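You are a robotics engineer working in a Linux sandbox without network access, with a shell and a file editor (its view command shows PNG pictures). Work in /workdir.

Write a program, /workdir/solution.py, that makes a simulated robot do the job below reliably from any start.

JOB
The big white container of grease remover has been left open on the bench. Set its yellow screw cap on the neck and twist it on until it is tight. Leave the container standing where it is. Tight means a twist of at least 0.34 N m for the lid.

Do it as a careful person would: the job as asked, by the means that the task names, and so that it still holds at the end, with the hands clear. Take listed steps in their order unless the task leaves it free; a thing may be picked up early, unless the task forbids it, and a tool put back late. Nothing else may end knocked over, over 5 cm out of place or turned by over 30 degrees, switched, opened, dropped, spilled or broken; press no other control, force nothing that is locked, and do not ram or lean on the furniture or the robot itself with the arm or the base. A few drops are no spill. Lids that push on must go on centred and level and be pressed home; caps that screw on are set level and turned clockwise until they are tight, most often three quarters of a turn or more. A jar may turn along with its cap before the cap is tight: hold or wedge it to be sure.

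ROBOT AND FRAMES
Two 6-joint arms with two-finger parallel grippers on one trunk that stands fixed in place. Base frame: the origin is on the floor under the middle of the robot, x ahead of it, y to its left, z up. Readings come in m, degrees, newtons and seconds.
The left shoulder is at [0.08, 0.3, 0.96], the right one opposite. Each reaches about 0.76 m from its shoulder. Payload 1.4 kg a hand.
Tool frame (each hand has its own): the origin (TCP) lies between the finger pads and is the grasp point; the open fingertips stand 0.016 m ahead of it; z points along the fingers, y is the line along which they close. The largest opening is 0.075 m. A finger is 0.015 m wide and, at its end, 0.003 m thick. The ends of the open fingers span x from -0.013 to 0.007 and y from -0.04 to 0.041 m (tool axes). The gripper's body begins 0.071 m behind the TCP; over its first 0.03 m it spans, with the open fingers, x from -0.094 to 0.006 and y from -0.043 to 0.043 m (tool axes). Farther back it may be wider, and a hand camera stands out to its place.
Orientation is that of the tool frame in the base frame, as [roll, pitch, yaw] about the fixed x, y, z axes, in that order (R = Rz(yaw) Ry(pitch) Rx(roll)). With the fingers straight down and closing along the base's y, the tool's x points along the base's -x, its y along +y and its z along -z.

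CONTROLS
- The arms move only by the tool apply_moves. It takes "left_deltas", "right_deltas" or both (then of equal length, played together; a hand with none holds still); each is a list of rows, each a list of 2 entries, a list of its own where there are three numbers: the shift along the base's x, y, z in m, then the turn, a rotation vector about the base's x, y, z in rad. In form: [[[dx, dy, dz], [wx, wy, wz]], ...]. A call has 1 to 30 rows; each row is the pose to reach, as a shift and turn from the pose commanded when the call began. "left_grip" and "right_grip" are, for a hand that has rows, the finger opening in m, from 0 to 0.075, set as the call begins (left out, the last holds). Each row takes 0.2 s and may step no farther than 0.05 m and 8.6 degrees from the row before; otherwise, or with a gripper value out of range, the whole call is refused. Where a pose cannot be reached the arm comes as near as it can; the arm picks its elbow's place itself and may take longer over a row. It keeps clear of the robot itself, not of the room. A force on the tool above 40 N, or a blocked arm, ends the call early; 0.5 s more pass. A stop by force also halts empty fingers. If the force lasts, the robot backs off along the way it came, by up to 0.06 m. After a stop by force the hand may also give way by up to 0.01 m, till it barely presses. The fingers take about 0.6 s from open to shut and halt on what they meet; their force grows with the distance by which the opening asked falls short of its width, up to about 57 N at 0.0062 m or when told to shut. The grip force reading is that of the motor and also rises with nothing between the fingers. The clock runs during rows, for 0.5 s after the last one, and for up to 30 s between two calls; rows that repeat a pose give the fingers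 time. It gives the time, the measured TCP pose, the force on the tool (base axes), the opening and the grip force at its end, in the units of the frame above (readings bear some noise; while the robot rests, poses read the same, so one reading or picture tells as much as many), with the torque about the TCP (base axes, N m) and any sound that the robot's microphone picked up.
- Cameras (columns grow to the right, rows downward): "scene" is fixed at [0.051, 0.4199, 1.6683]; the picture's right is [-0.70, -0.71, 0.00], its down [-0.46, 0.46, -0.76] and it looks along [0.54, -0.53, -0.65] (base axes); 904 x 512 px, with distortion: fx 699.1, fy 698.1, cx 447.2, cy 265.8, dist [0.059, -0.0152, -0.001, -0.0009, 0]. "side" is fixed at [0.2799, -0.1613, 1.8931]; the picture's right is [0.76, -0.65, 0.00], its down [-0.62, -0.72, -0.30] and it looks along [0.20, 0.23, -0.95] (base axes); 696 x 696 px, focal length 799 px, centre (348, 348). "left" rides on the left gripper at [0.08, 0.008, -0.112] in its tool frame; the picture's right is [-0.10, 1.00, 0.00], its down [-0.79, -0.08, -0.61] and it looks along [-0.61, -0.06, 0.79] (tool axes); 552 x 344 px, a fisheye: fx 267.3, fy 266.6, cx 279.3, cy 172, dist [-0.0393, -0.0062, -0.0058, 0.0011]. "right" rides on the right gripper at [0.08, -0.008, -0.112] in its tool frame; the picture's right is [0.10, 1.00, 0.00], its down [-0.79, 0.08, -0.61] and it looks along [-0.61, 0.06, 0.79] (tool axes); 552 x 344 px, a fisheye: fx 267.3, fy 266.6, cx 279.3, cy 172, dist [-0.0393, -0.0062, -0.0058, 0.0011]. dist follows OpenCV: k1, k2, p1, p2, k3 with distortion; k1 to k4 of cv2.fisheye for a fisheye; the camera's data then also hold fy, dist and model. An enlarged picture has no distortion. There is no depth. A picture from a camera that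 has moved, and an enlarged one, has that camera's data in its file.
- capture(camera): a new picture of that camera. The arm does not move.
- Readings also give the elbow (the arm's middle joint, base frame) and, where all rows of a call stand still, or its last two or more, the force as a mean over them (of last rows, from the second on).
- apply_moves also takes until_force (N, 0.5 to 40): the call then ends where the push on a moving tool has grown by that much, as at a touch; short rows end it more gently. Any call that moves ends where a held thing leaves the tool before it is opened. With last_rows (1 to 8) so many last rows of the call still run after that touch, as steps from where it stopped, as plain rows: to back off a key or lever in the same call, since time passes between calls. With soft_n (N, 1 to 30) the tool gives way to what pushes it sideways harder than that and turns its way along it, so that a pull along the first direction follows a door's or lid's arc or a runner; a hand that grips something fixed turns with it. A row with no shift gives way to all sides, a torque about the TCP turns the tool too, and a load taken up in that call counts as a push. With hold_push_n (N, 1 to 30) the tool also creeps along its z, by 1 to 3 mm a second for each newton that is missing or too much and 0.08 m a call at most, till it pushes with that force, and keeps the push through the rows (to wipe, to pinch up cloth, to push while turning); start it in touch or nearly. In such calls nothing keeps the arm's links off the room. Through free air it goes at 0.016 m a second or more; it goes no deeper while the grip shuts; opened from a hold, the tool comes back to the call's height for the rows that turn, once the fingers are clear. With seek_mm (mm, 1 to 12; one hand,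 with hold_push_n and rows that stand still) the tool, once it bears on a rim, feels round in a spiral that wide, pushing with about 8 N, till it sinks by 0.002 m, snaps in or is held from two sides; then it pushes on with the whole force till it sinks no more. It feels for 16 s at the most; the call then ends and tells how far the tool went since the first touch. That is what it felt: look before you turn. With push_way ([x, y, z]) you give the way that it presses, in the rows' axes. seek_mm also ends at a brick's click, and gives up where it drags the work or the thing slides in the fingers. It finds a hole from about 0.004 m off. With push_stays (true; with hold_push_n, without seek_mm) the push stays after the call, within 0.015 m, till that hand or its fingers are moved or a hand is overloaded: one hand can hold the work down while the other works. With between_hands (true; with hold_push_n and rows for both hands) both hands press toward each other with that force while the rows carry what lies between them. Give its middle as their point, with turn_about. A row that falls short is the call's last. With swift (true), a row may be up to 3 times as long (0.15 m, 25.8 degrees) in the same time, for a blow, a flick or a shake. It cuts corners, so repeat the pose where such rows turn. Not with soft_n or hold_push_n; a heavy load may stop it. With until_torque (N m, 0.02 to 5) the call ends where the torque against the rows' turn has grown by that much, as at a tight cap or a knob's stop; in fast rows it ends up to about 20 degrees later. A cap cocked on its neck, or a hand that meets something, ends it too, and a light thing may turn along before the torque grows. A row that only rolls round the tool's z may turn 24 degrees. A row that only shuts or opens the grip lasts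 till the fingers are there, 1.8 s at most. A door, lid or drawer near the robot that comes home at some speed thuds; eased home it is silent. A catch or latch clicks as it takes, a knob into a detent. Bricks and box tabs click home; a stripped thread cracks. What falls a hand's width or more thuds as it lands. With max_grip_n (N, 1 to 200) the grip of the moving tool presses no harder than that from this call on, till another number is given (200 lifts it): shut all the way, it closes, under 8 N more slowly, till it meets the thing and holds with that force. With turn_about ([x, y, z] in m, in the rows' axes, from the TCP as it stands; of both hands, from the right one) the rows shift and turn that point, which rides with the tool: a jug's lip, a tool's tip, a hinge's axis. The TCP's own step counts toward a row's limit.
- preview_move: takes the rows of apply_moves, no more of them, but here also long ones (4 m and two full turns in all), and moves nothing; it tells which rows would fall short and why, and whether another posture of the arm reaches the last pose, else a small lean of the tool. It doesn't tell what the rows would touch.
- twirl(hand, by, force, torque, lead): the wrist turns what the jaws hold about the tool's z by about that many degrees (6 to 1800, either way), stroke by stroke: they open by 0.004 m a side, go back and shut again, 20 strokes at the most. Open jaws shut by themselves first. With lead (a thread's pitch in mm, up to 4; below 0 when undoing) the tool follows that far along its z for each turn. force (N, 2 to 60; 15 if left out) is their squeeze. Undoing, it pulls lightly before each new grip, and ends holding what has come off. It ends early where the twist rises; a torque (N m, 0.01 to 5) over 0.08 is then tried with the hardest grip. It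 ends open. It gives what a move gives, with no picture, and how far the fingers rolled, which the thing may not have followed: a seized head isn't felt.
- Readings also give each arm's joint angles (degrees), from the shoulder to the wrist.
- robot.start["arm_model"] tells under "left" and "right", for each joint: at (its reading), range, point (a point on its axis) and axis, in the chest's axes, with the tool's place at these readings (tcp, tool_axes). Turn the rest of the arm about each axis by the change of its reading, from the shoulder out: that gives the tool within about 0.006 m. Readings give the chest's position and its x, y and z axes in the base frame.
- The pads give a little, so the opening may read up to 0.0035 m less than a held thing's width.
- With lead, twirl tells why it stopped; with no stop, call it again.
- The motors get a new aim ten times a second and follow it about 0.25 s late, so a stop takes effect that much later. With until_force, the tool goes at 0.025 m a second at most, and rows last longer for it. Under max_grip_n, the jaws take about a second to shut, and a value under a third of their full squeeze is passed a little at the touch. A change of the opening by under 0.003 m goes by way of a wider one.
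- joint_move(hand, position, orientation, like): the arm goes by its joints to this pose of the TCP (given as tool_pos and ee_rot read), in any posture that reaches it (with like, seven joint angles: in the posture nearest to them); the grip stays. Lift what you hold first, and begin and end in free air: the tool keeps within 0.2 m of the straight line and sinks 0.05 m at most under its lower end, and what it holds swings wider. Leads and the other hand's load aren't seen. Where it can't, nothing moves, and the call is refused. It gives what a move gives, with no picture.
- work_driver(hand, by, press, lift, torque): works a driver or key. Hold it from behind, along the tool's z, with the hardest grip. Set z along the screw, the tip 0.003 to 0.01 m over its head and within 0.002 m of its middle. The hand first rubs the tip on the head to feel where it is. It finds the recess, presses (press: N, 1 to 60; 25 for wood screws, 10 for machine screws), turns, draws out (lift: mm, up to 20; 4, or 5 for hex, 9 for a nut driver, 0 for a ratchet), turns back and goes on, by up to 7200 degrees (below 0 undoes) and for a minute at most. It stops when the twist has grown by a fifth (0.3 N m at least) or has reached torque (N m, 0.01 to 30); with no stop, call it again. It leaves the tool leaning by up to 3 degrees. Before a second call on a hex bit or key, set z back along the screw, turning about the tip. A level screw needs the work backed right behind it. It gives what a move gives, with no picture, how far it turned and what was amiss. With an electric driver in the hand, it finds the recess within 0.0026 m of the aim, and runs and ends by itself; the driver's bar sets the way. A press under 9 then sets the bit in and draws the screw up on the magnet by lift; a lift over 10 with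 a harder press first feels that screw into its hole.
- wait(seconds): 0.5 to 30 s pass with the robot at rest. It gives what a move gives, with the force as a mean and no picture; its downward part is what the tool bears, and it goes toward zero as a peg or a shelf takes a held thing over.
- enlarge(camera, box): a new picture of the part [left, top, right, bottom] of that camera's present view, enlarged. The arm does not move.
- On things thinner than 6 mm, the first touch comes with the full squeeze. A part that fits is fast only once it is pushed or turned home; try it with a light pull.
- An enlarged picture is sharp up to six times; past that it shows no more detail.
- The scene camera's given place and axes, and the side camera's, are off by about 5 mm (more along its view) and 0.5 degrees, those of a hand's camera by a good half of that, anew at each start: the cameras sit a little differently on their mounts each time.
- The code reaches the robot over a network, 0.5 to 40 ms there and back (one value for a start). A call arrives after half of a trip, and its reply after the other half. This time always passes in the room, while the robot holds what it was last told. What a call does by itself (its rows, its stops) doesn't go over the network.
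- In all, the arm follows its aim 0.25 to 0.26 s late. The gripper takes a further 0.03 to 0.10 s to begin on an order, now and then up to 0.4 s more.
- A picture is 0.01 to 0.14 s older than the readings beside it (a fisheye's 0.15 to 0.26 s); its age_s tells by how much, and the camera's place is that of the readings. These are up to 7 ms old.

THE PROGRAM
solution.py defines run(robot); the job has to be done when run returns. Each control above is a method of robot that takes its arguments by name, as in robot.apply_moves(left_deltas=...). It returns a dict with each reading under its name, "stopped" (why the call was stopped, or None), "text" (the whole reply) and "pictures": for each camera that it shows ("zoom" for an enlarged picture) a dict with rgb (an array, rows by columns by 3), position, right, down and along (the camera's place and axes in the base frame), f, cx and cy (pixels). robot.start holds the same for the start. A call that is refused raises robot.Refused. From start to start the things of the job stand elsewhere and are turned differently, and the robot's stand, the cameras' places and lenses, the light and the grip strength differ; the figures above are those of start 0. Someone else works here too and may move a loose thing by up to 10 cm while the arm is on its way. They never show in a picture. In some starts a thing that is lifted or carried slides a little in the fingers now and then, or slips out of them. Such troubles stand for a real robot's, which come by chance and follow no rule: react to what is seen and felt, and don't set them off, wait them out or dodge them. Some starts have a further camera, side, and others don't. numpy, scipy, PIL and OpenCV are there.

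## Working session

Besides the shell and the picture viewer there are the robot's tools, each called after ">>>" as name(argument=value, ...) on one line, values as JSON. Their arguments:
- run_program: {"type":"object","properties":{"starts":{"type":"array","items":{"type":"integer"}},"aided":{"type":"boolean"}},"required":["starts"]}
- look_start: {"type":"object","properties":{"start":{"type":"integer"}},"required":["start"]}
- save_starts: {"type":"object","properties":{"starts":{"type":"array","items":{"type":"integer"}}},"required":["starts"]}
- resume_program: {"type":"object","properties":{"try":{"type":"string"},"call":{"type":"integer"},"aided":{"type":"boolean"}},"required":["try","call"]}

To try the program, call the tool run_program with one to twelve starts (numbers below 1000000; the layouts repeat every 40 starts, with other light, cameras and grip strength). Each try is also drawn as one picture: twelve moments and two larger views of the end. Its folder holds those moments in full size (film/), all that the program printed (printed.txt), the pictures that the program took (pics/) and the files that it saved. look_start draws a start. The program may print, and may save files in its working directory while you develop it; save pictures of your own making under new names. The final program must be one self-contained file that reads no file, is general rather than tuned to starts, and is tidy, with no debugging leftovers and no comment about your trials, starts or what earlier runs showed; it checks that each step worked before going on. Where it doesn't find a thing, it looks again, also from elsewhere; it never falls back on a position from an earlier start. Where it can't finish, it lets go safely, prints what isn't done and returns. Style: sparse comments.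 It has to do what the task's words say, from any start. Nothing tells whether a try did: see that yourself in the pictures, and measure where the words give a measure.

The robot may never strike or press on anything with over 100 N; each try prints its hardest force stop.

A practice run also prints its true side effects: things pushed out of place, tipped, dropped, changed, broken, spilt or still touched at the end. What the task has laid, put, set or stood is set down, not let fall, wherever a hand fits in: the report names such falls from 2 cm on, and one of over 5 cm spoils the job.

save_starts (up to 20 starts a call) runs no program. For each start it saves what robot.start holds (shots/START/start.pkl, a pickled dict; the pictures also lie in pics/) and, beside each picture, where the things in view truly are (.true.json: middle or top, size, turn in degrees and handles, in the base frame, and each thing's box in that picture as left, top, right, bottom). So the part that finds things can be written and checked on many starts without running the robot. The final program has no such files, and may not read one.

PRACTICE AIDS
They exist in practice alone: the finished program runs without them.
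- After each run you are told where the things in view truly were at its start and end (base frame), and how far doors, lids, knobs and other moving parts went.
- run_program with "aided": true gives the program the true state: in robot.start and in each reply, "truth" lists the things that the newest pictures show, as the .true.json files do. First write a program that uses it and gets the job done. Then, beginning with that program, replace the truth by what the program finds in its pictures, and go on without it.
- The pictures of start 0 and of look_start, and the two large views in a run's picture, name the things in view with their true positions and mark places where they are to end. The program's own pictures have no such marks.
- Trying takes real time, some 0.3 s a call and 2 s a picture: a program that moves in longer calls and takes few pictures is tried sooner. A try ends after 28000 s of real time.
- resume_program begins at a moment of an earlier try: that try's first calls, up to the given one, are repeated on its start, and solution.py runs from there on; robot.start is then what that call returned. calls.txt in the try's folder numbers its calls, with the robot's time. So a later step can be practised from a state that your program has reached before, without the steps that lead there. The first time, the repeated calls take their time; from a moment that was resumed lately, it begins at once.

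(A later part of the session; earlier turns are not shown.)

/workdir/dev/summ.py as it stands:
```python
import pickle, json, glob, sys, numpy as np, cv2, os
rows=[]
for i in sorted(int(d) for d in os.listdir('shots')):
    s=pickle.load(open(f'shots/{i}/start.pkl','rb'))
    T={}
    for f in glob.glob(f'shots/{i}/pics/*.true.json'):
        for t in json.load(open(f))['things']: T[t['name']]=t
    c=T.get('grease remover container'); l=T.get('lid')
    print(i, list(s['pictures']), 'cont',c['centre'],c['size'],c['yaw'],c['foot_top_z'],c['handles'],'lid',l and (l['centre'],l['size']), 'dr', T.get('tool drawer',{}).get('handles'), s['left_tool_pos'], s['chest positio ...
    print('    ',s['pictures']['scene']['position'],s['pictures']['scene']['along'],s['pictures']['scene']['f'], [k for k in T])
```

View /workdir/dev/m_a.png

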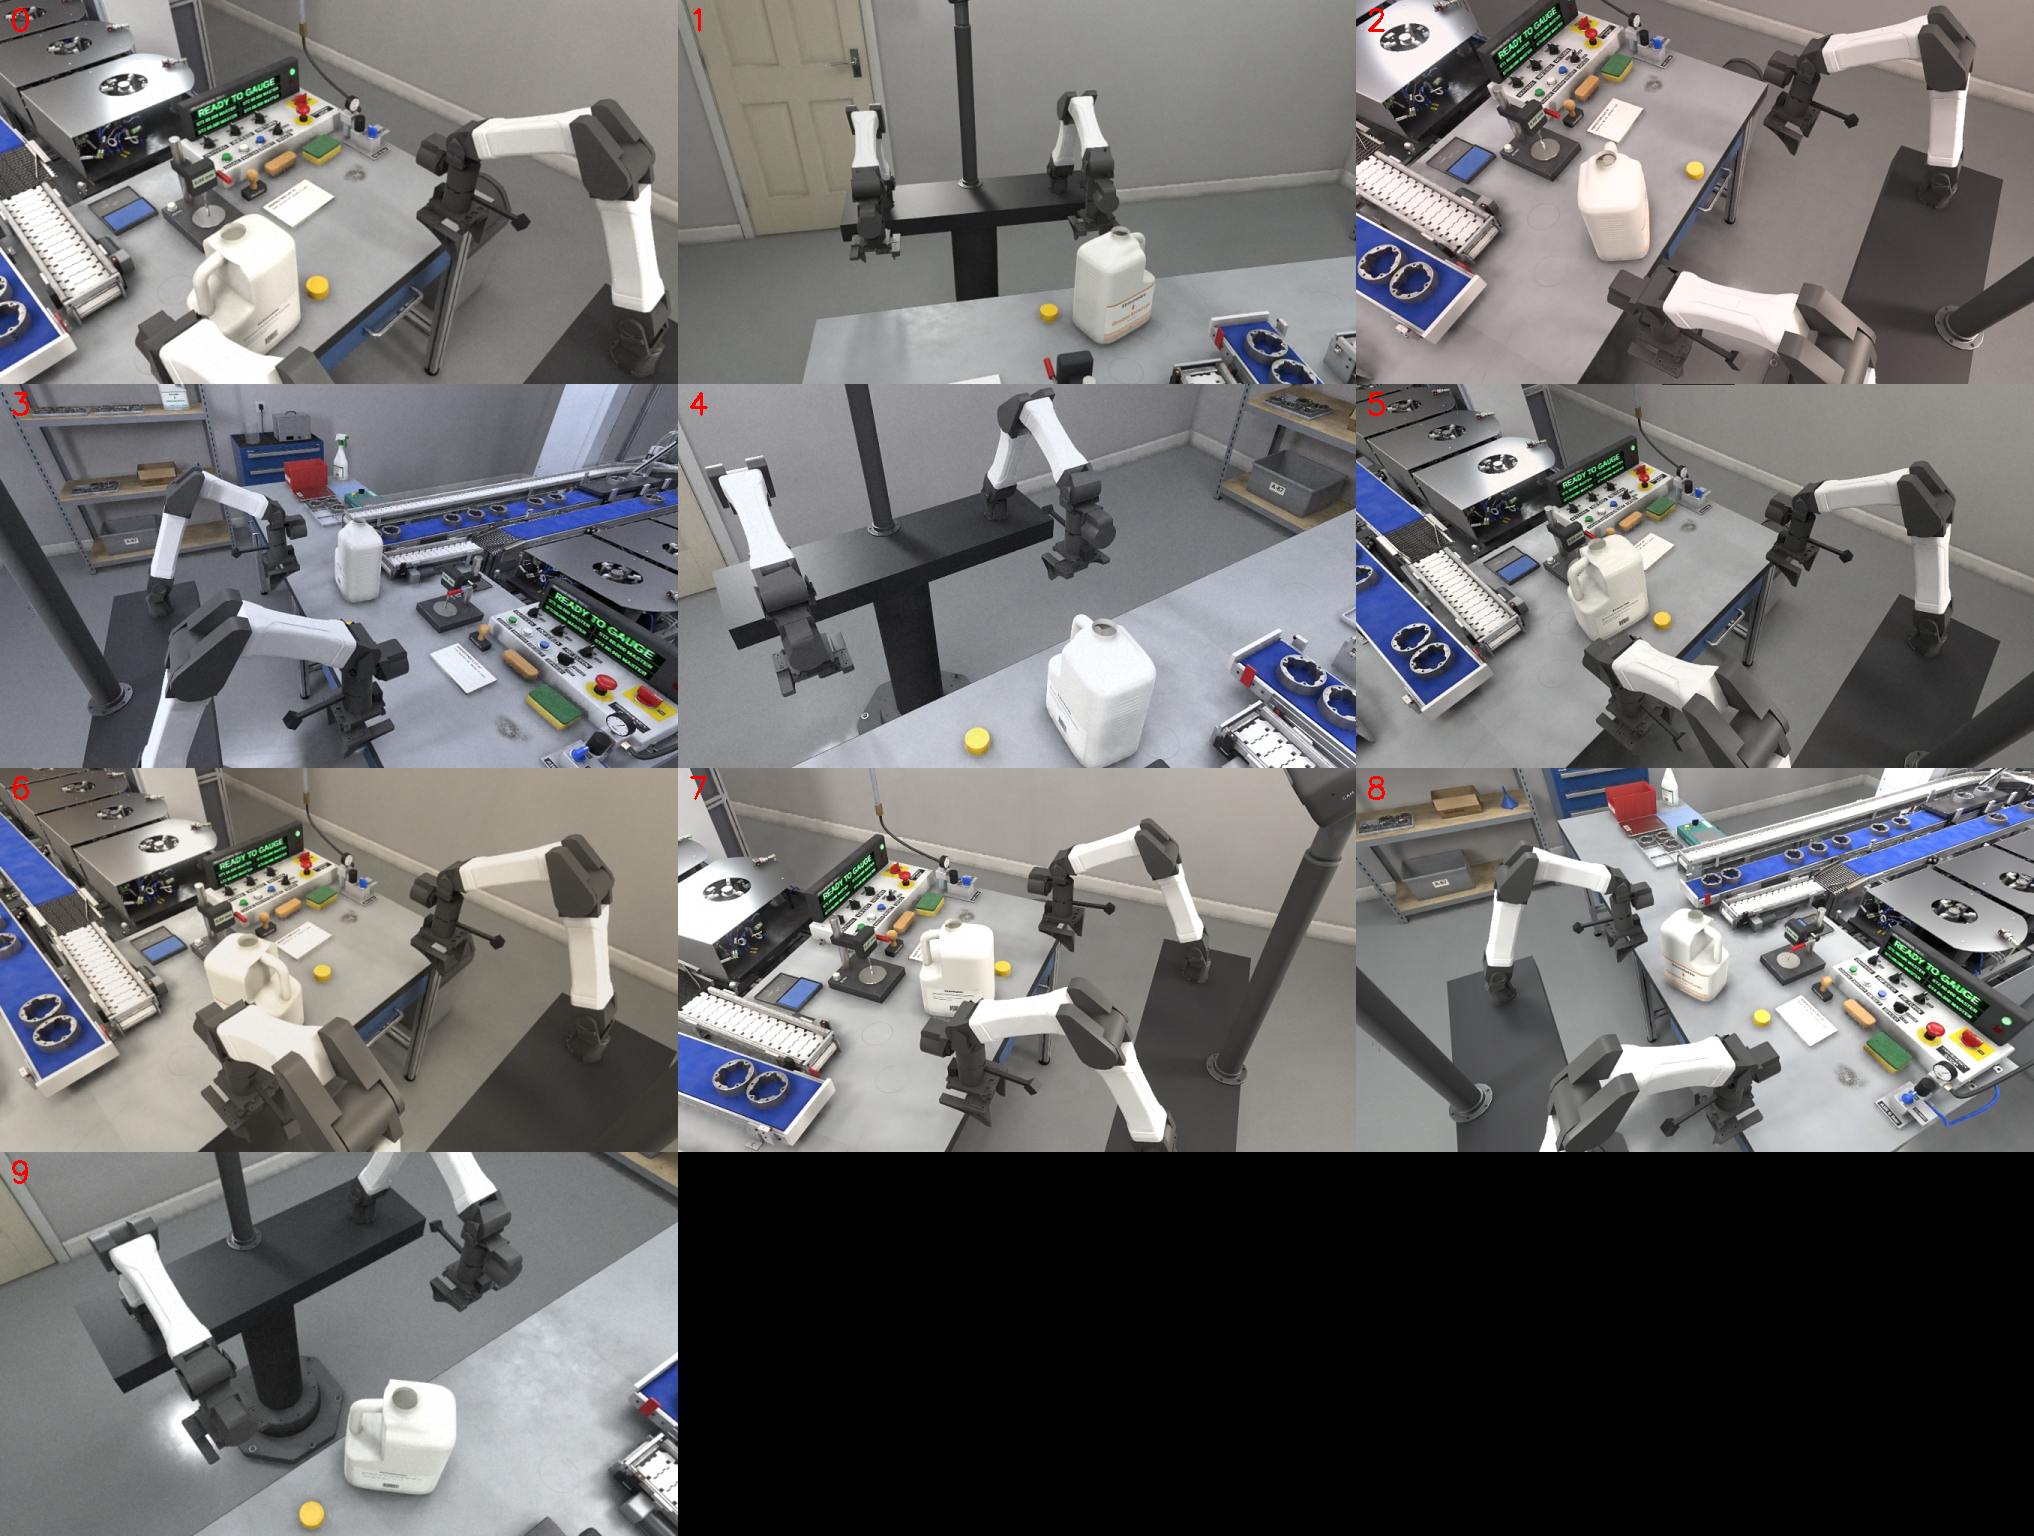

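View /workdir/dev/m_b.png

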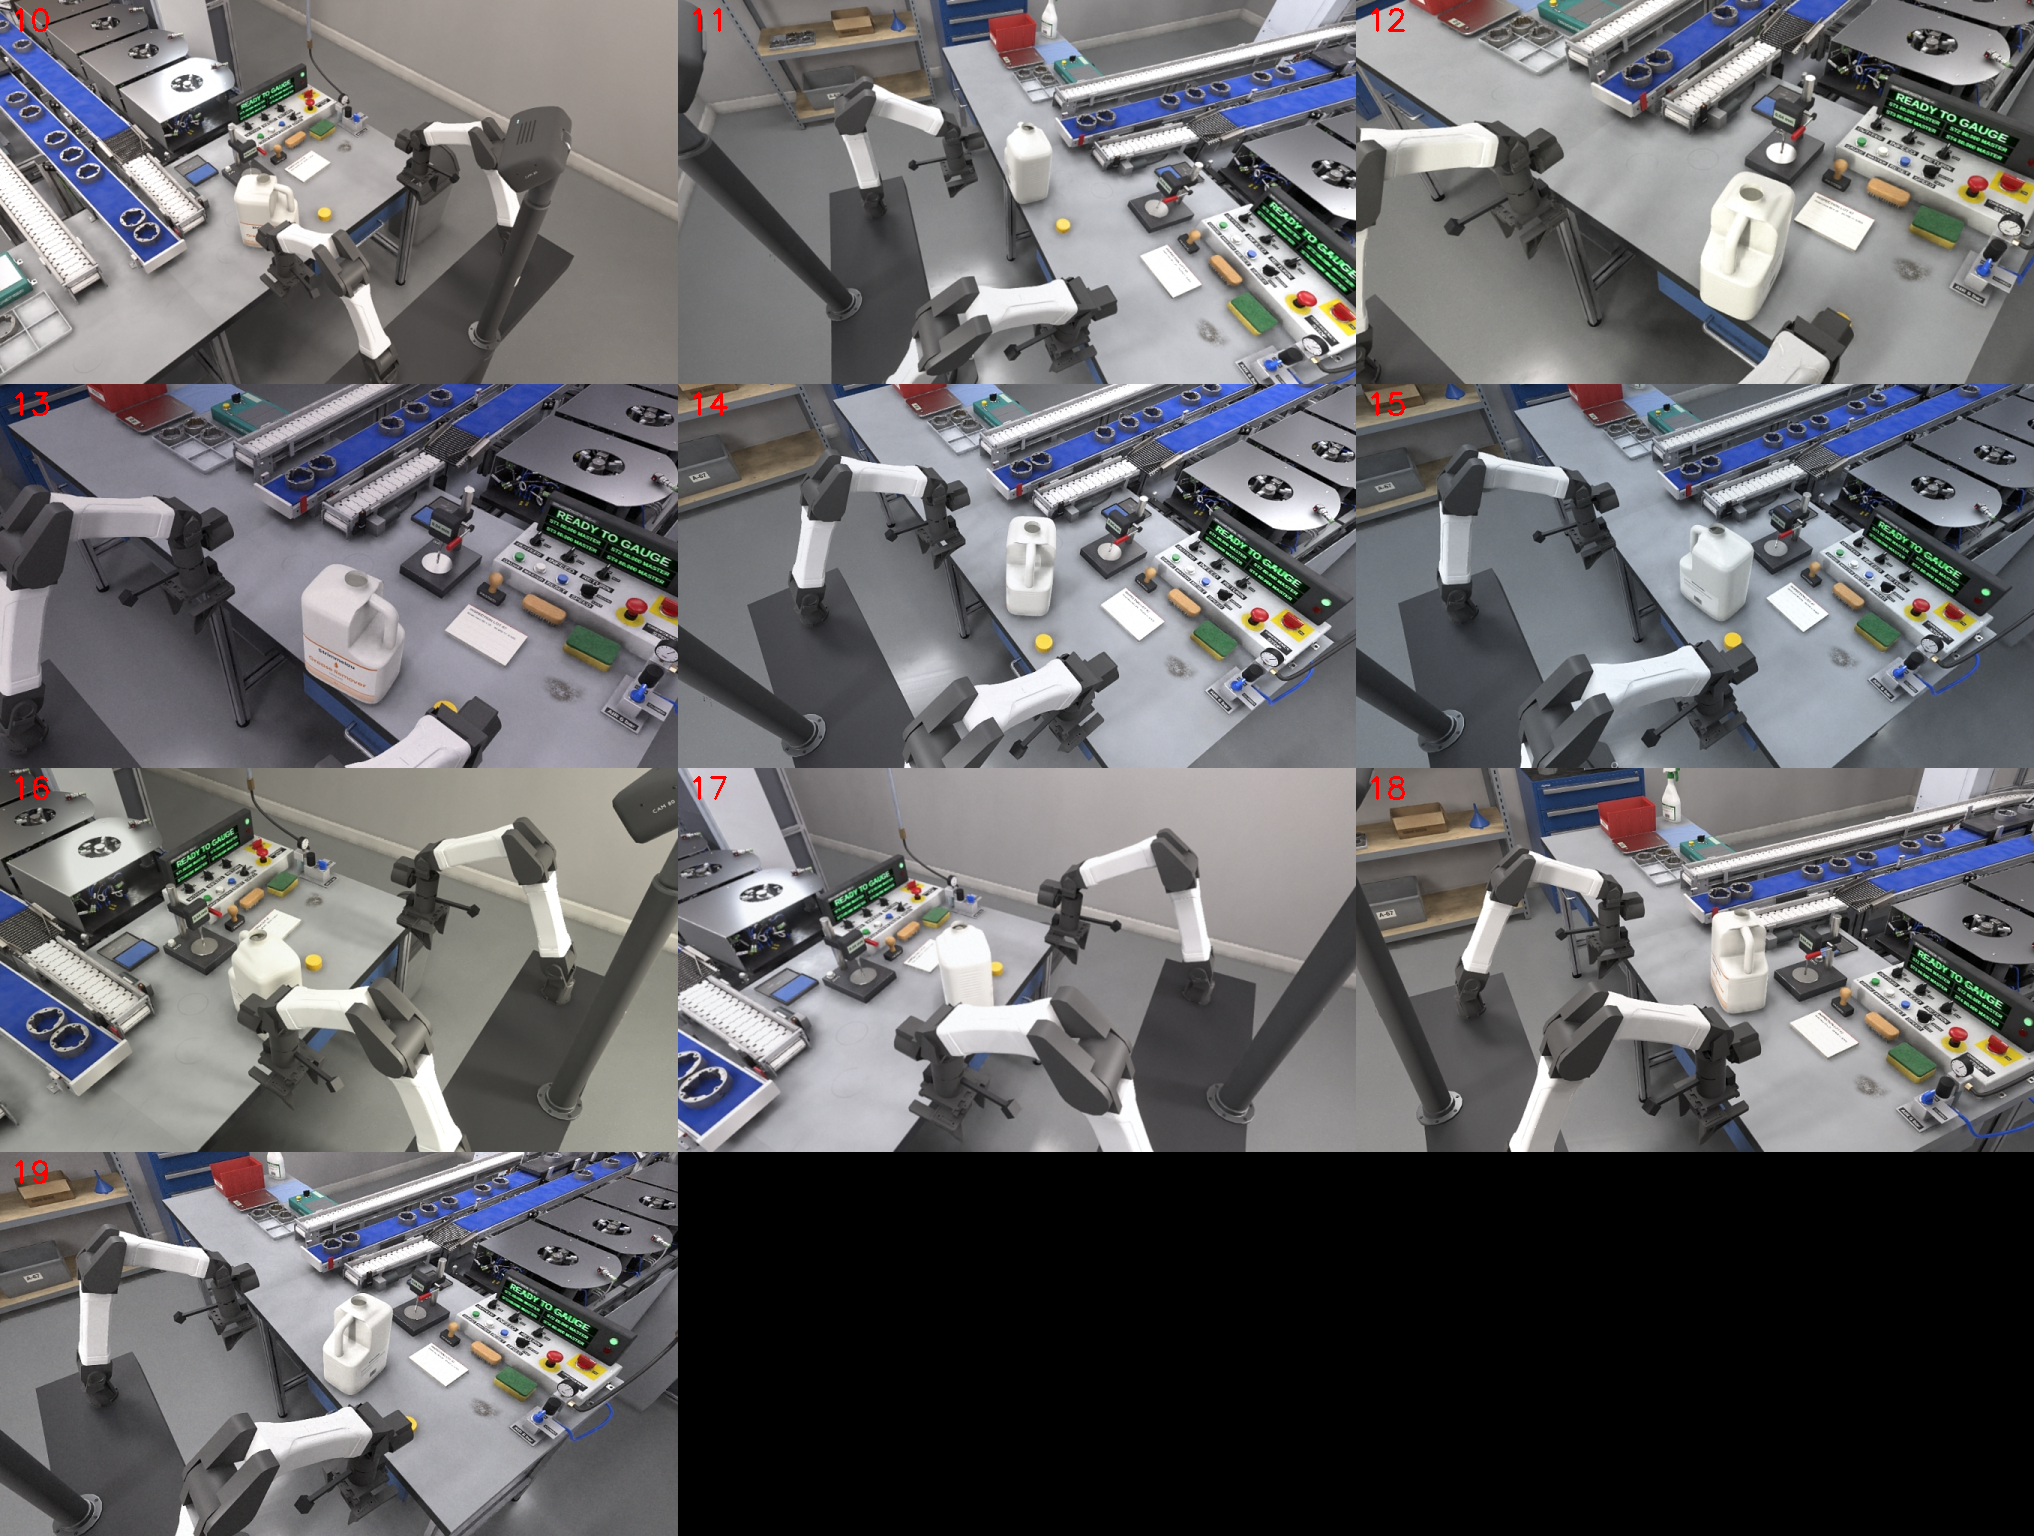

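>>> save_starts(starts=[20,21,22,23,24,25,26,27,28,29,30,31,32,33,34,35,36,37,38,39])

```text
shots/20: start.pkl, pics/000_scene.true.json, pics/000_right.true.json, pics/000_left.true.json, pics/000_side.true.json
shots/21: start.pkl, pics/000_scene.true.json, pics/000_right.true.json, pics/000_left.true.json, pics/000_side.true.json
shots/22: start.pkl, pics/000_scene.true.json, pics/000_right.true.json, pics/000_left.true.json, pics/000_side.true.json
shots/23: start.pkl, pics/000_scene.true.json, pics/000_right.true.json, pics/000_left.true.json, pics/000_side.true.json
shots/24: start.pkl, pics/000_scene.true.json, pics/000_right.true.json, pics/000_left.true.json, pics/000_side.true.json
shots/25: start.pkl, pics/000_scene.true.json, pics/000_right.true.json, pics/000_left.true.json, pics/000_side.true.json
shots/26: start.pkl, pics/000_scene.true.json, pics/000_right.true.json, pics/000_left.true.json, pics/000_side.true.json
shots/27: start.pkl, pics/000_scene.true.json, pics/000_right.true.json, pics/000_left.true.json, pics/000_side.true.json
shots/28: start.pkl, pics/000_scene.true.json, pics/000_right.true.json, pics/000_left.true.json, pics/000_side.true.json
shots/29: start.pkl, pics/000_scene.true.json, pics/000_right.true.json, pics/000_left.true.json, pics/000_side.true.json
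shots/30: start.pkl, pics/000_scene.true.json, pics/000_right.true.json, pics/000_left.true.json, pics/000_side.true.json
shots/31: start.pkl, pics/000_scene.true.json, pics/000_right.true.json, pics/000_left.true.json, pics/000_side.true.json
shots/32: start.pkl, pics/000_scene.true.json, pics/000_right.true.json, pics/000_left.true.json, pics/000_side.true.json
shots/33: start.pkl, pics/000_scene.true.json, pics/000_right.true.json, pics/000_left.true.json, pics/000_side.true.json
shots/34: start.pkl, pics/000_scene.true.json, pics/000_right.true.json, pics/000_left.true.json, pics/000_side.true.json
shots/35: start.pkl, pics/000_scene.true.json, pics/000_right.true.json, pics/000_left.true.json, pics/000_side.true.json
shots/36: start.pkl, pics/000_scene.true.json, pics/000_right.true.json, pics/000_left.true.json, pics/000_side.true.json
shots/37: start.pkl, pics/000_scene.true.json, pics/000_right.true.json, pics/000_left.true.json, pics/000_side.true.json
shots/38: start.pkl, pics/000_scene.true.json, pics/000_right.true.json, pics/000_left.true.json, pics/000_side.true.json
shots/39: start.pkl, pics/000_scene.true.json, pics/000_right.true.json, pics/000_left.true.json, pics/000_side.true.json
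```

```bash
cd /workdir; python3 dev/summ.py | tail -40 | grep -v '^   '
python3 - <<'E'
import cv2, numpy as np, os
ims=[]
for i in range(20):
    f=f'/workdir/shots/{i}/pics/000_side.png'
    im=cv2.imread(f); print(i, im.shape)
    im=cv2.resize(im,(400,400),interpolation=cv2.INTER_AREA); cv2.putText(im,str(i),(10,30),0,1,(0,0,255),2); ims.append(im)
cv2.imwrite(f'/workdir/dev/m_side.png',np.vstack([np.hstack(ims[k:k+5]) for k in range(0,20,5)]))
E
```

```text
20 ['scene', 'right', 'left', 'side'] cont [0.718, 0.082, 0.941] [0.185, 0.128, 0.283] 74.0 [0.8, 1.083] [[0.74, 0.156, 0.982]] lid ([0.727, -0.14, 0.811], [0.048, 0.048, 0.022]) dr [[0.507, -0.18, 0.705]] [0.3943, 0.2978, 0.891] [0.0002, -0.0, 0.9599]
21 ['scene', 'right', 'left', 'side'] cont [0.649, -0.037, 0.941] [0.185, 0.128, 0.283] 42.0 [0.8, 1.083] [[0.706, 0.014, 0.982]] lid ([0.63, -0.296, 0.811], [0.048, 0.048, 0.022]) dr [[0.507, -0.18, 0.705]] [0.3972, 0.3023, 0.8857] [0.0002, -0.0002, 0.96]
22 ['scene', 'right', 'left', 'side'] cont [0.73, 0.136, 0.941] [0.185, 0.128, 0.283] -47.0 [0.8, 1.083] [[0.782, 0.08, 0.982]] lid ([0.63, -0.076, 0.811], [0.048, 0.048, 0.022]) dr [[0.507, -0.08, 0.705]] [0.3968, 0.3006, 0.8852] [-0.0001, -0.0, 0.96]
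23 ['scene', 'right', 'left', 'side'] cont [0.722, 0.083, 0.941] [0.185, 0.128, 0.283] -3.0 [0.8, 1.083] [[0.799, 0.079, 0.982]] lid ([0.728, -0.09, 0.811], [0.048, 0.048, 0.022]) dr [[0.507, -0.13, 0.705]] [0.3975, 0.2996, 0.8851] [-0.0001, -0.0001, 0.96]
24 ['scene', 'right', 'left', 'side'] cont [0.586, 0.138, 0.941] [0.185, 0.128, 0.283] -163.0 [0.8, 1.083] [[0.512, 0.115, 0.982]] lid ([0.58, 0.011, 0.811], [0.048, 0.048, 0.022]) dr [[0.457, -0.08, 0.705]] [0.3977, 0.3023, 0.8855] [0.0001, 0.0001, 0.96]
25 ['scene', 'right', 'left', 'side'] cont [0.564, 0.216, 0.941] [0.185, 0.128, 0.283] -77.0 [0.8, 1.083] [[0.581, 0.141, 0.982]] lid ([0.58, 0.028, 0.811], [0.048, 0.048, 0.022]) dr [[0.457, -0.13, 0.705]] [0.3065, 0.2987, 0.893] [-0.0001, -0.0001, 0.9599]
26 ['scene', 'right', 'left', 'side'] cont [0.677, 0.249, 0.941] [0.185, 0.128, 0.283] -173.0 [0.8, 1.083] [[0.601, 0.24, 0.982]] lid ([0.63, 0.009, 0.811], [0.048, 0.048, 0.022]) dr [[0.507, -0.13, 0.705]] [0.3984, 0.3001, 0.885] [-0.0001, 0.0001, 0.9601]
27 ['scene', 'right', 'left', 'side'] cont [0.602, 0.263, 0.941] [0.185, 0.128, 0.283] 93.0 [0.8, 1.083] [[0.598, 0.34, 0.982]] lid ([0.58, 0.004, 0.811], [0.048, 0.048, 0.022]) dr [[0.457, -0.18, 0.705]] [0.3071, 0.299, 0.885] [-0.0001, 0.0002, 0.96]
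28 ['scene', 'right', 'left', 'side'] cont [0.743, 0.077, 0.941] [0.185, 0.128, 0.283] -175.0 [0.8, 1.083] [[0.666, 0.07, 0.982]] lid ([0.68, -0.075, 0.811], [0.048, 0.048, 0.022]) dr [[0.557, -0.18, 0.705]] [0.3973, 0.2986, 0.8858] [0.0001, 0.0001, 0.9599]
29 ['scene', 'right', 'left', 'side'] cont [0.663, 0.078, 0.941] [0.185, 0.128, 0.283] -168.0 [0.8, 1.083] [[0.588, 0.062, 0.982]] lid ([0.726, -0.14, 0.811], [0.048, 0.048, 0.022]) dr [[0.557, -0.18, 0.705]] [0.3978, 0.2976, 0.8853] [0.0, 0.0, 0.9601]
30 ['scene', 'right', 'left', 'side'] cont [0.623, 0.248, 0.941] [0.185, 0.128, 0.283] 76.0 [0.8, 1.083] [[0.642, 0.323, 0.982]] lid ([0.63, 0.01, 0.811], [0.048, 0.048, 0.022]) dr [[0.507, -0.18, 0.705]] [0.3989, 0.2973, 0.8852] [0.0, 0.0002, 0.9599]
31 ['scene', 'right', 'left', 'side'] cont [0.671, 0.123, 0.941] [0.185, 0.128, 0.283] -167.0 [0.8, 1.083] [[0.596, 0.106, 0.982]] lid ([0.535, -0.09, 0.811], [0.048, 0.048, 0.022]) dr [[0.457, -0.13, 0.705]] [0.394, 0.2997, 0.8892] [0.0, -0.0001, 0.9601]
32 ['scene', 'right', 'left', 'side'] cont [0.709, 0.103, 0.941] [0.185, 0.128, 0.283] 170.0 [0.8, 1.083] [[0.633, 0.116, 0.982]] lid ([0.63, -0.083, 0.811], [0.048, 0.048, 0.022]) dr [[0.507, -0.08, 0.705]] [0.3989, 0.2997, 0.8851] [-0.0001, -0.0002, 0.96]
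33 ['scene', 'right', 'left', 'side'] cont [0.639, 0.065, 0.941] [0.185, 0.128, 0.283] -84.0 [0.8, 1.083] [[0.647, -0.012, 0.982]] lid ([0.683, -0.14, 0.811], [0.048, 0.048, 0.022]) dr [[0.507, -0.18, 0.705]] [0.3987, 0.3011, 0.8861] [0.0, 0.0001, 0.9599]
34 ['scene', 'right', 'left', 'side'] cont [0.654, 0.1, 0.941] [0.185, 0.128, 0.283] -96.0 [0.8, 1.083] [[0.646, 0.023, 0.982]] lid ([0.68, -0.091, 0.811], [0.048, 0.048, 0.022]) dr [[0.557, -0.18, 0.705]] [0.3975, 0.3005, 0.8854] [-0.0, -0.0001, 0.96]
35 ['scene', 'right', 'left', 'side'] cont [0.709, 0.068, 0.941] [0.185, 0.128, 0.283] 159.0 [0.8, 1.083] [[0.637, 0.095, 0.982]] lid ([0.63, -0.176, 0.811], [0.048, 0.048, 0.022]) dr [[0.507, -0.18, 0.705]] [0.3982, 0.2999, 0.8849] [-0.0001, -0.0001, 0.9599]
36 ['scene', 'right', 'left', 'side'] cont [0.688, 0.312, 0.941] [0.185, 0.128, 0.283] -39.0 [0.8, 1.083] [[0.748, 0.264, 0.982]] lid ([0.63, 0.08, 0.811], [0.048, 0.048, 0.022]) dr [[0.507, -0.13, 0.705]] [0.3982, 0.303, 0.8854] [-0.0001, -0.0001, 0.9601]
37 ['scene', 'right', 'left', 'side'] cont [0.658, 0.223, 0.941] [0.185, 0.128, 0.283] 61.0 [0.8, 1.083] [[0.695, 0.291, 0.982]] lid ([0.63, 0.034, 0.811], [0.048, 0.048, 0.022]) dr [[0.507, -0.08, 0.705]] [0.3992, 0.2998, 0.8857] [-0.0, 0.0001, 0.9598]
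38 ['scene', 'right', 'left', 'side'] cont [0.741, 0.153, 0.941] [0.185, 0.128, 0.283] 124.0 [0.8, 1.083] [[0.697, 0.217, 0.982]] lid ([0.63, -0.093, 0.811], [0.048, 0.048, 0.022]) dr [[0.507, -0.08, 0.705]] [0.397, 0.2971, 0.8849] [-0.0001, -0.0, 0.9599]
39 ['scene', 'right', 'left', 'side'] cont [0.613, 0.09, 0.941] [0.185, 0.128, 0.283] 101.0 [0.8, 1.083] [[0.599, 0.166, 0.982]] lid ([0.646, -0.14, 0.811], [0.048, 0.048, 0.022]) dr [[0.457, -0.18, 0.705]] [0.3975, 0.2969, 0.8849] [0.0, -0.0, 0.9601]
0 (696, 696, 3)
1 (696, 696, 3)
2 (696, 696, 3)
3 (696, 696, 3)
4 (696, 696, 3)
5 (696, 696, 3)
6 (696, 696, 3)
7 (696, 696, 3)
8 (696, 696, 3)
9 (696, 696, 3)
10 (696, 696, 3)
11 (696, 696, 3)
12 (696, 696, 3)
13 (696, 696, 3)
14 (696, 696, 3)
15 (696, 696, 3)
16 (696, 696, 3)
17 (696, 696, 3)
18 (696, 696, 3)
19 (696, 696, 3)
```

View /workdir/dev/m_side.png

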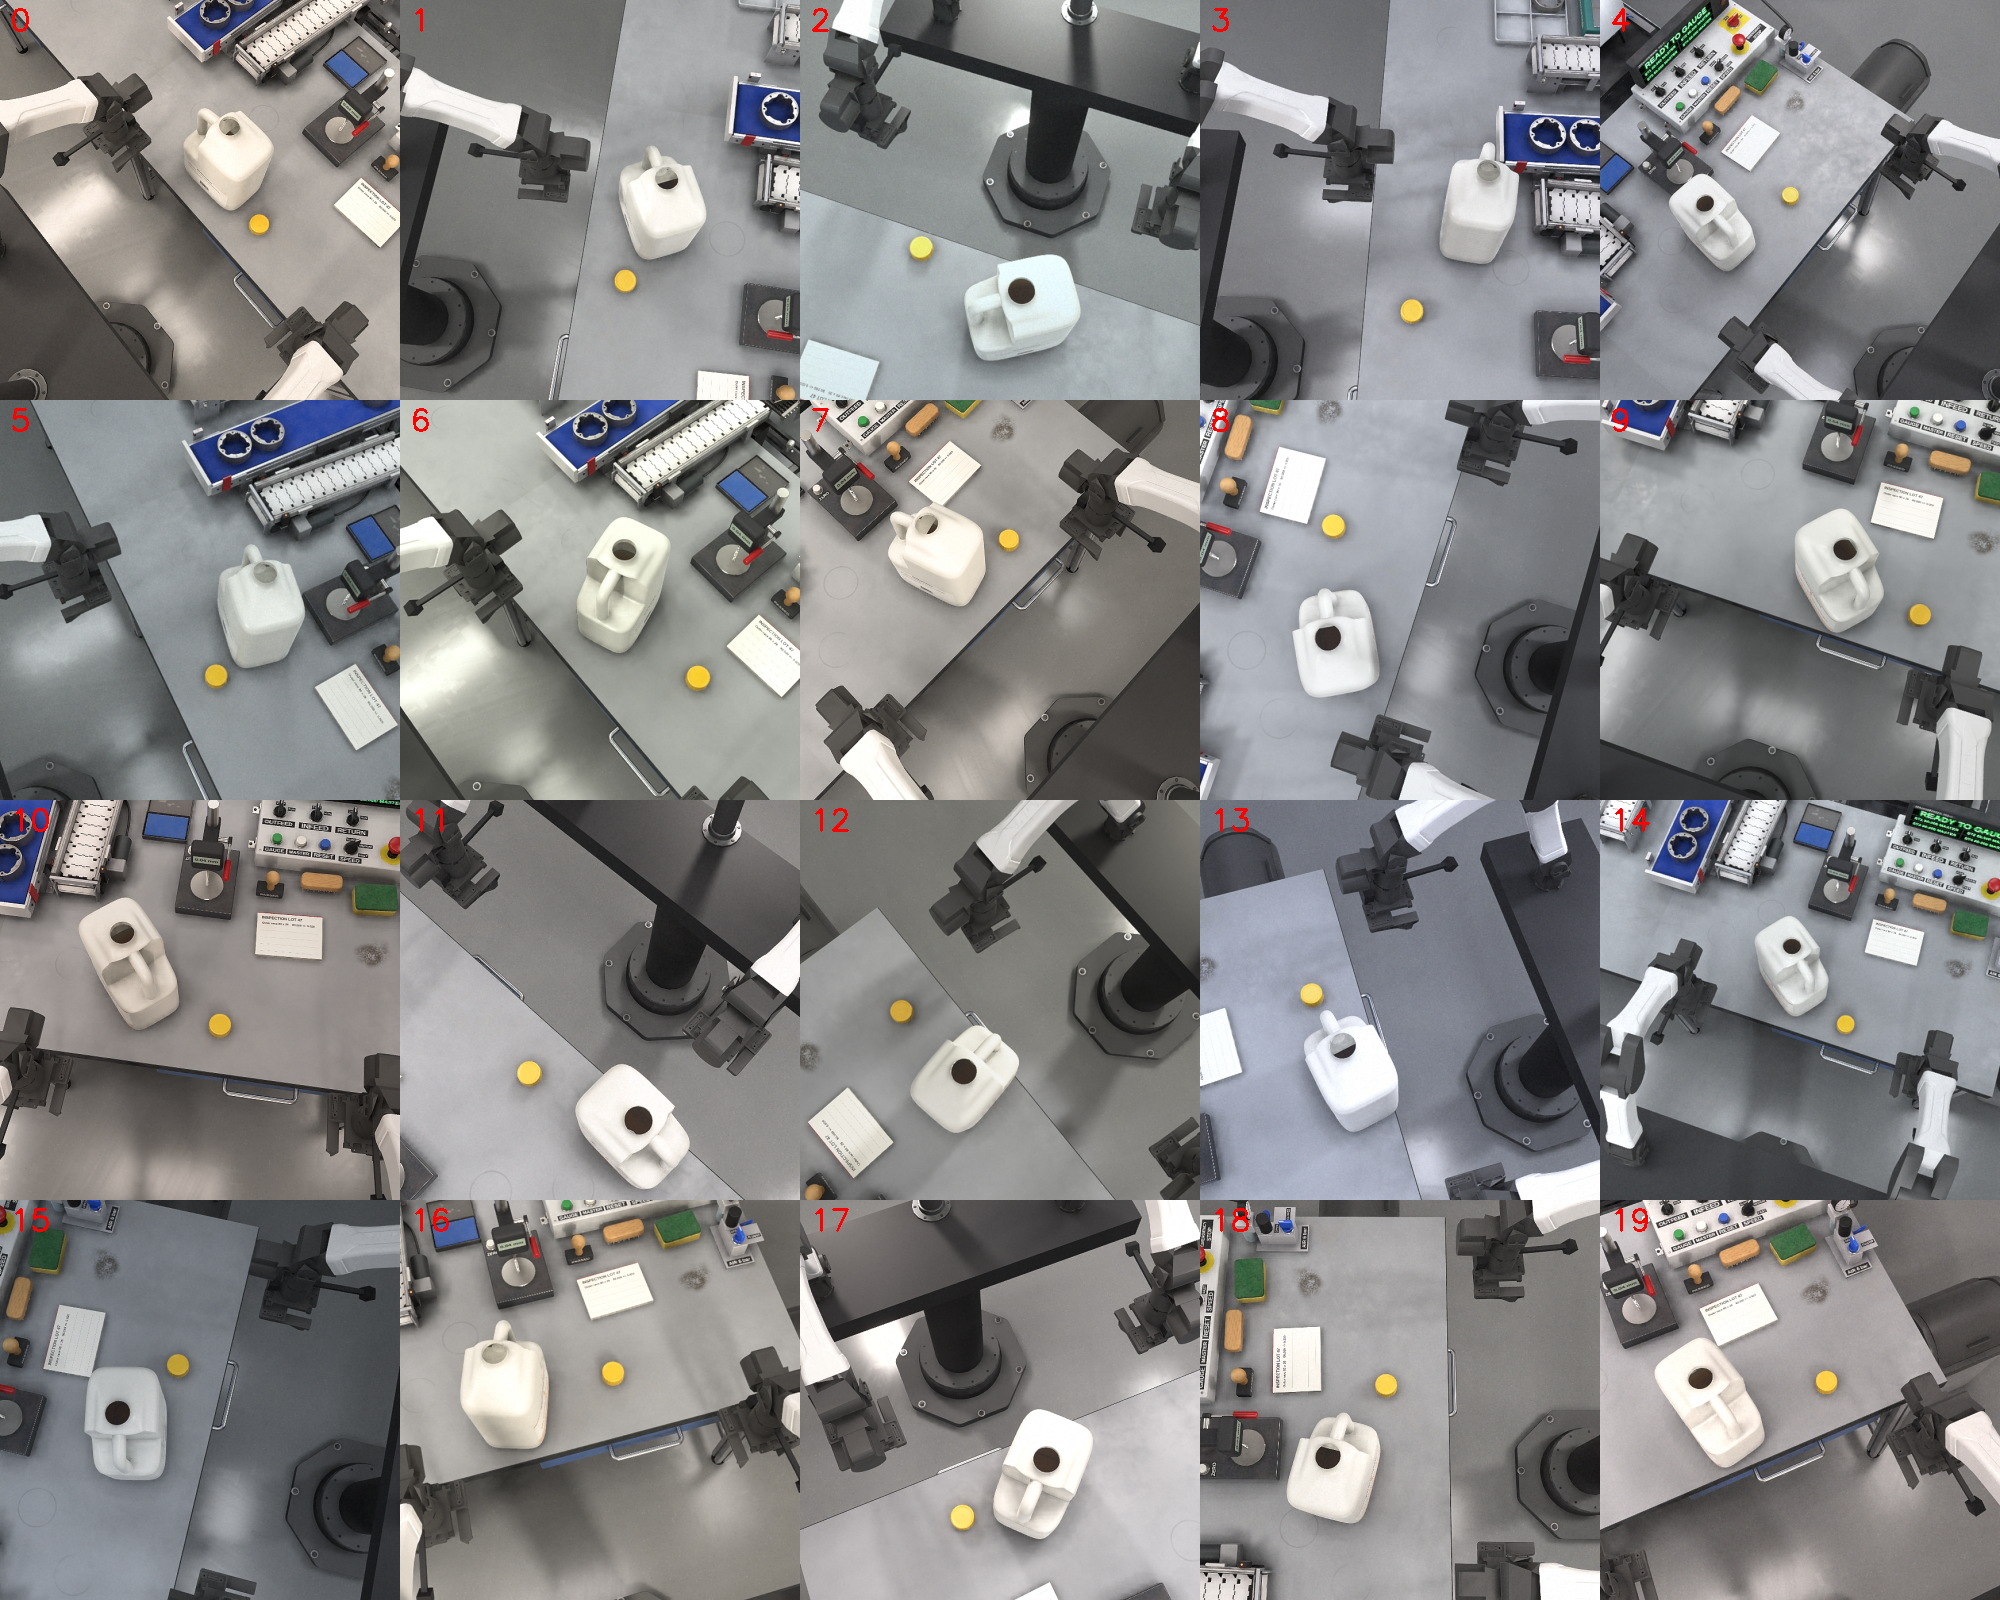

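```bash
cd /workdir; cat > solution.py <<'E'
import pickle, numpy as np, cv2
def proj(c, P):
    d=np.array(P)-c['position']; x=d@c['right']; y=d@c['down']; z=d@c['along']
    return c['cx']+c['f']*x/z, c['cy']+c['f']*y/z
def run(robot):
    s=robot.start
    T={t['name']:t for t in s['truth']} if isinstance(s['truth'],list) else s['truth']
    print(s['truth'])
    c=np.array(T['grease remover container']['centre']); l=np.array(T['lid']['centre'])
    for cam in ('scene','side'):
        C=s['pictures'][cam]
        for P,r in ((c+[0,0,.135],.06),(l,.05),(c,.2),(np.array(s['right_tool_pos'])+[0,0,.07],.15)):
            u,v=proj(C,P); h=r*C['f']/np.linalg.norm(P-C['position'])
            try:
                o=robot.enlarge(camera=cam,box=[int(u-h),int(v-h),int(u+h),int(v+h)])
                z=o['pictures']['zoom']; print(cam,[int(u-h),int(v-h),int(u+h),int(v+h)],{k:(v if k!='rgb' else v.shape) for k,v in z.items()}, list(o.keys()))
            except robot.Refused as e: print('refused',e)
    print(robot.preview_move(left_deltas=[[[0,0,.25],[0,0,0]],[[.2,-.19,.22],[0,0,0]],[[.2,-.19,.22],[0,-.8,0]],[[.35,-.19,.22],[0,-1.5,0]]])['text'])
    o=robot.apply_moves(left_deltas=[[[0,0,.02*k],[0,-.14*k,0]] for k in range(1,12)])
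    print(o['text']); print(list(o.keys()), list(o.get('pictures',{})))
    o=robot.wait(seconds=1); print(o['text'])
    o=robot.capture(camera='scene'); print(o['text'], list(o.keys()))
E
cat > dev/kin.py <<'E'
import numpy as np, pickle
from scipy.spatial.transform import Rotation as Rot
from scipy.optimize import least_squares
def rot(v): return Rot.from_rotvec(v).as_matrix()
class Arm:
    def __init__(s, m, chest=(0,0,.96)):
        k=[0,1,3,4,5,6]
        s.q0=np.radians(np.array(m['at'])[k]); s.lim=np.radians(np.array(m['range'])[k])
        s.p=np.array(m['point'])[k]+chest; s.a=np.array(m['axis'])[k]; s.a/=np.linalg.norm(s.a,axis=1)[:,None]
        s.t=np.array(m['tcp'])+chest; s.R=np.array(m['tool_axes']).T
    def fk(s,q):
        R=np.eye(3); t=np.zeros(3); P=[]; A=[]
        for i in range(6):
            P.append(R@s.p[i]+t); A.append(R@s.a[i])
            Ri=rot(s.a[i]*(q[i]-s.q0[i])); t=t+R@(s.p[i]-Ri@s.p[i]); R=R@Ri
        return R@s.t+t,R@s.R,np.array(P),np.array(A)
    def ik(s,p,R,q=None):
        q=s.q0.copy() if q is None else q.copy()
        lim=s.lim.copy(); lim[2,0]=np.radians(16)
        for it in range(80):
            t,Rt,P,A=s.fk(q)
            e=np.r_[p-t,.2*Rot.from_matrix(R@Rt.T).as_rotvec()]
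            if np.linalg.norm(e)<1e-5: break
            J=np.vstack([np.cross(A,t-P).T,.2*A.T])
            dq=np.linalg.solve(J.T@J+1e-4*np.eye(6),J.T@e); dq*=min(1,.3/np.abs(dq).max())
            q=np.clip(q+dq,lim[:,0],lim[:,1])
        return q,np.linalg.norm(e)
def tool(yaw,phi):
    y,p=np.radians(yaw),np.radians(phi)
    z=np.array([np.cos(y)*np.cos(p),np.sin(y)*np.cos(p),-np.sin(p)]); Y=np.array([-np.sin(y),np.cos(y),0])
    return np.c_[np.cross(Y,z),Y,z]
if __name__=='__main__':
    s=pickle.load(open('/workdir/shots/0/start.pkl','rb')); a=Arm(s['arm_model']['left'])
    for z in (1.085,0.815):
      print('z',z)
      for D in (.45,.5,.55,.6,.64,.68,.70,.72,.74):
        out=[]
        for phi in (0,5,10,15,20,30,35,40,45,60,90):
            ok=[y for y in range(0,95,5) if a.ik(np.array([.06+D,.3,z]),tool(y,phi))[1]<1e-3]
            out.append(f'{phi}:{(str(ok[0])+"-"+str(ok[-1])) if ok else "--":5s}')
        print(D,' '.join(out))
E
python3 dev/kin.py
```

```text
z 1.085
0.45 0:0-65  5:0-65  10:0-65  15:0-65  20:0-65  30:0-65  35:0-65  40:0-60  45:0-55  60:0-35  90:--   
0.5 0:0-65  5:0-70  10:0-65  15:0-65  20:0-65  30:0-60  35:0-55  40:0-50  45:0-45  60:--    90:--   
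0.55 0:0-70  5:0-65  10:0-65  15:0-60  20:0-60  30:0-50  35:0-40  40:0-35  45:0-15  60:--    90:--   
0.6 0:0-70  5:0-65  10:0-60  15:0-55  20:0-45  30:0-30  35:0-20  40:--    45:--    60:--    90:--   
0.64 0:0-60  5:0-55  10:0-50  15:0-40  20:0-35  30:--    35:--    40:--    45:--    60:--    90:--   
0.68 0:0-45  5:0-40  10:0-35  15:0-25  20:0-10  30:--    35:--    40:--    45:--    60:--    90:--   
0.7 0:0-35  5:0-30  10:0-25  15:0-5   20:--    30:--    35:--    40:--    45:--    60:--    90:--   
0.72 0:0-25  5:0-20  10:0-0   15:--    20:--    30:--    35:--    40:--    45:--    60:--    90:--   
0.74 0:0-15  5:--    10:--    15:--    20:--    30:--    35:--    40:--    45:--    60:--    90:--   
z 0.815
0.45 0:60-65 5:35-70 10:10-75 15:0-75  20:0-80  30:0-85  35:0-90  40:0-90  45:0-90  60:0-90  90:0-90 
0.5 0:40-65 5:15-70 10:0-75  15:0-75  20:0-80  30:0-85  35:0-85  40:0-85  45:0-90  60:0-90  90:55-90
0.55 0:5-70  5:0-70  10:0-70  15:0-75  20:0-75  30:0-75  35:0-75  40:0-75  45:0-75  60:0-70  90:--   
0.6 0:0-70  5:0-70  10:0-70  15:0-65  20:0-65  30:0-65  35:0-60  40:0-60  45:0-55  60:0-25  90:--   
0.64 0:0-65  5:0-65  10:0-60  15:0-60  20:0-60  30:0-55  35:0-50  40:0-45  45:0-35  60:--    90:--   
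0.68 0:0-50  5:0-55  10:0-50  15:0-50  20:0-45  30:0-40  35:0-30  40:0-20  45:--    60:--    90:--   
0.7 0:0-45  5:0-45  10:0-45  15:0-40  20:0-40  30:0-25  35:0-15  40:--    45:--    60:--    90:--   
0.72 0:0-35  5:0-35  10:0-35  15:0-35  20:0-30  30:0-5   35:--    40:--    45:--    60:--    90:--   
0.74 0:0-25  5:0-25  10:0-25  15:0-20  20:0-15  30:--    35:--    40:--    45:--    60:--    90:--   
```

>>> run_program(starts=[0], aided=true)

```text
start 0: the program ran to its end; ended at 4 s after 12 calls; force stops 0; side effects: none; picture: runs/003_start0/film.png
truly, at the start (base frame, m): grease remover container middle [0.601, 0.112, 0.941], turned 92.0 degrees; lid middle [0.58, -0.046, 0.811], turned -90.0 degrees; tool drawer middle [0.653, -0.18, 0.687], slid to 0.0 (shut 0.0, open 0.36); inspection pad middle [0.812, -0.2, 0.804], turned -87.0 degrees
truly, at the end (base frame, m): grease remover container middle [0.601, 0.112, 0.941], turned 92.0 degrees; lid middle [0.58, -0.046, 0.811], turned -90.0 degrees; tool drawer middle [0.653, -0.18, 0.687], slid to 0.0 (shut 0.0, open 0.36); inspection pad middle [0.812, -0.2, 0.804], turned -87.0 degrees
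truly, parts that move: tool drawer slides from 0 (shut) to 360 (open) mm: 0 at the start, 0 to 0 on the way, 0 at the end
.7222, -0.3033]), 'along': array([ 0.1978,  0.2298, -0.9529]), 'f': 1812.0, 'cx': 235.8, 'cy': 539.6, 'age_s': 0.039, 'rgb': (696, 696, 3)} ['stopped', 'text', '2.27 times; it has an f, cx and cy of its own', 'truth', 'pictures']
refused 754 is not a number from 0 to 696
left hand would fall short: row 1, 2, 3, 4 (row 1: joint 4 at its end (1 is at the shoulder); short by 0.125 m and 0.0 degrees; another posture of the arm reaches the last pose)
time_s: 2.9
left_tool_pos: [0.3985, 0.3004, 1.106]
left_ee_rot: [173.8, 87.9, 173.5]
left_contact_force: [1.8, -0.4, -0.7]
left_moment: [-0.05, -0.02, 0.05]
left_grip_width: 0.0751
left_gripper_force: 0.1
left_joint angles: [-0.3, -40.8, 0.0, 144.8, -12.0, 89.4, -0.2]
left_elbow: [-0.092, 0.299, 1.16]
right_tool_pos: [0.3975, -0.3002, 0.8843]
right_ee_rot: [-179.6, 0.1, -179.6]
right_contact_force: [-0.8, -0.4, 0.6]
right_moment: [0.01, -0.02, 0.01]
right_grip_width: 0.0751
right_gripper_force: 0.0
right_joint angles: [0.1, 26.8, 0.0, 93.3, 59.9, 90.4, -0.3]
right_elbow: [0.1992, -0.3001, 1.1959]
left joints allow a turn about the tool's z of: [110.0, -110.0]
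chest position: [-0.0001, 0.0002, 0.9601]
chest axes: [[1.0, 0.0, 0.0], [0.0, 1.0, 0.0], [0.0, 0.0, 1.0]]
['stopped', 'text', 'time_s', 'left_tool_pos', 'left_ee_rot', 'left_contact_force', 'left_moment', 'left_grip_width', 'left_gripper_force', 'left_joint angles', 'left_elbow', 'right_tool_pos', 'right_ee_rot', 'right_contact_force', 'right_moment', 'right_grip_width', 'right_gripper_force', 'right_joint angles', 'right_elbow', "left joints allow a turn about the tool's z of", 'chest position', 'chest axes', 'truth', 'pictures'] []
time_s: 4.4
left_tool_pos: [0.3985, 0.3001, 1.1059]
left_ee_rot: [174.4, 87.9, 174.1]
left_contact_force: [1.8, -0.8, 2.2]
left_mean force: [1.48, -0.64, 1.35]
left_moment: [-0.03, 0.06, 0.02]
left_grip_width: 0.0751
left_gripper_force: 0.1
left_joint angles: [-0.2, -40.8, 0.0, 144.8, -12.0, 89.5, -0.2]
left_elbow: [-0.092, 0.299, 1.16]
right_tool_pos: [0.3975, -0.3002, 0.8843]
right_ee_rot: [-179.6, 0.1, -179.6]
right_contact_force: [-0.7, 0.8, -0.6]
right_mean force: [0.01, 0.06, -0.07]
right_moment: [-0.01, -0.01, -0.01]
right_grip_width: 0.0751
right_gripper_force: 0.0
right_joint angles: [0.1, 26.8, 0.0, 93.3, 59.9, 90.4, -0.3]
right_elbow: [0.1992, -0.3001, 1.1959]
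chest position: [-0.0001, 0.0002, 0.9601]
chest axes: [[1.0, 0.0, 0.0], [0.0, 1.0, 0.0], [0.0, 0.0, 1.0]]
taken ['stopped', 'text', 'taken', 'truth', 'pictures']
```

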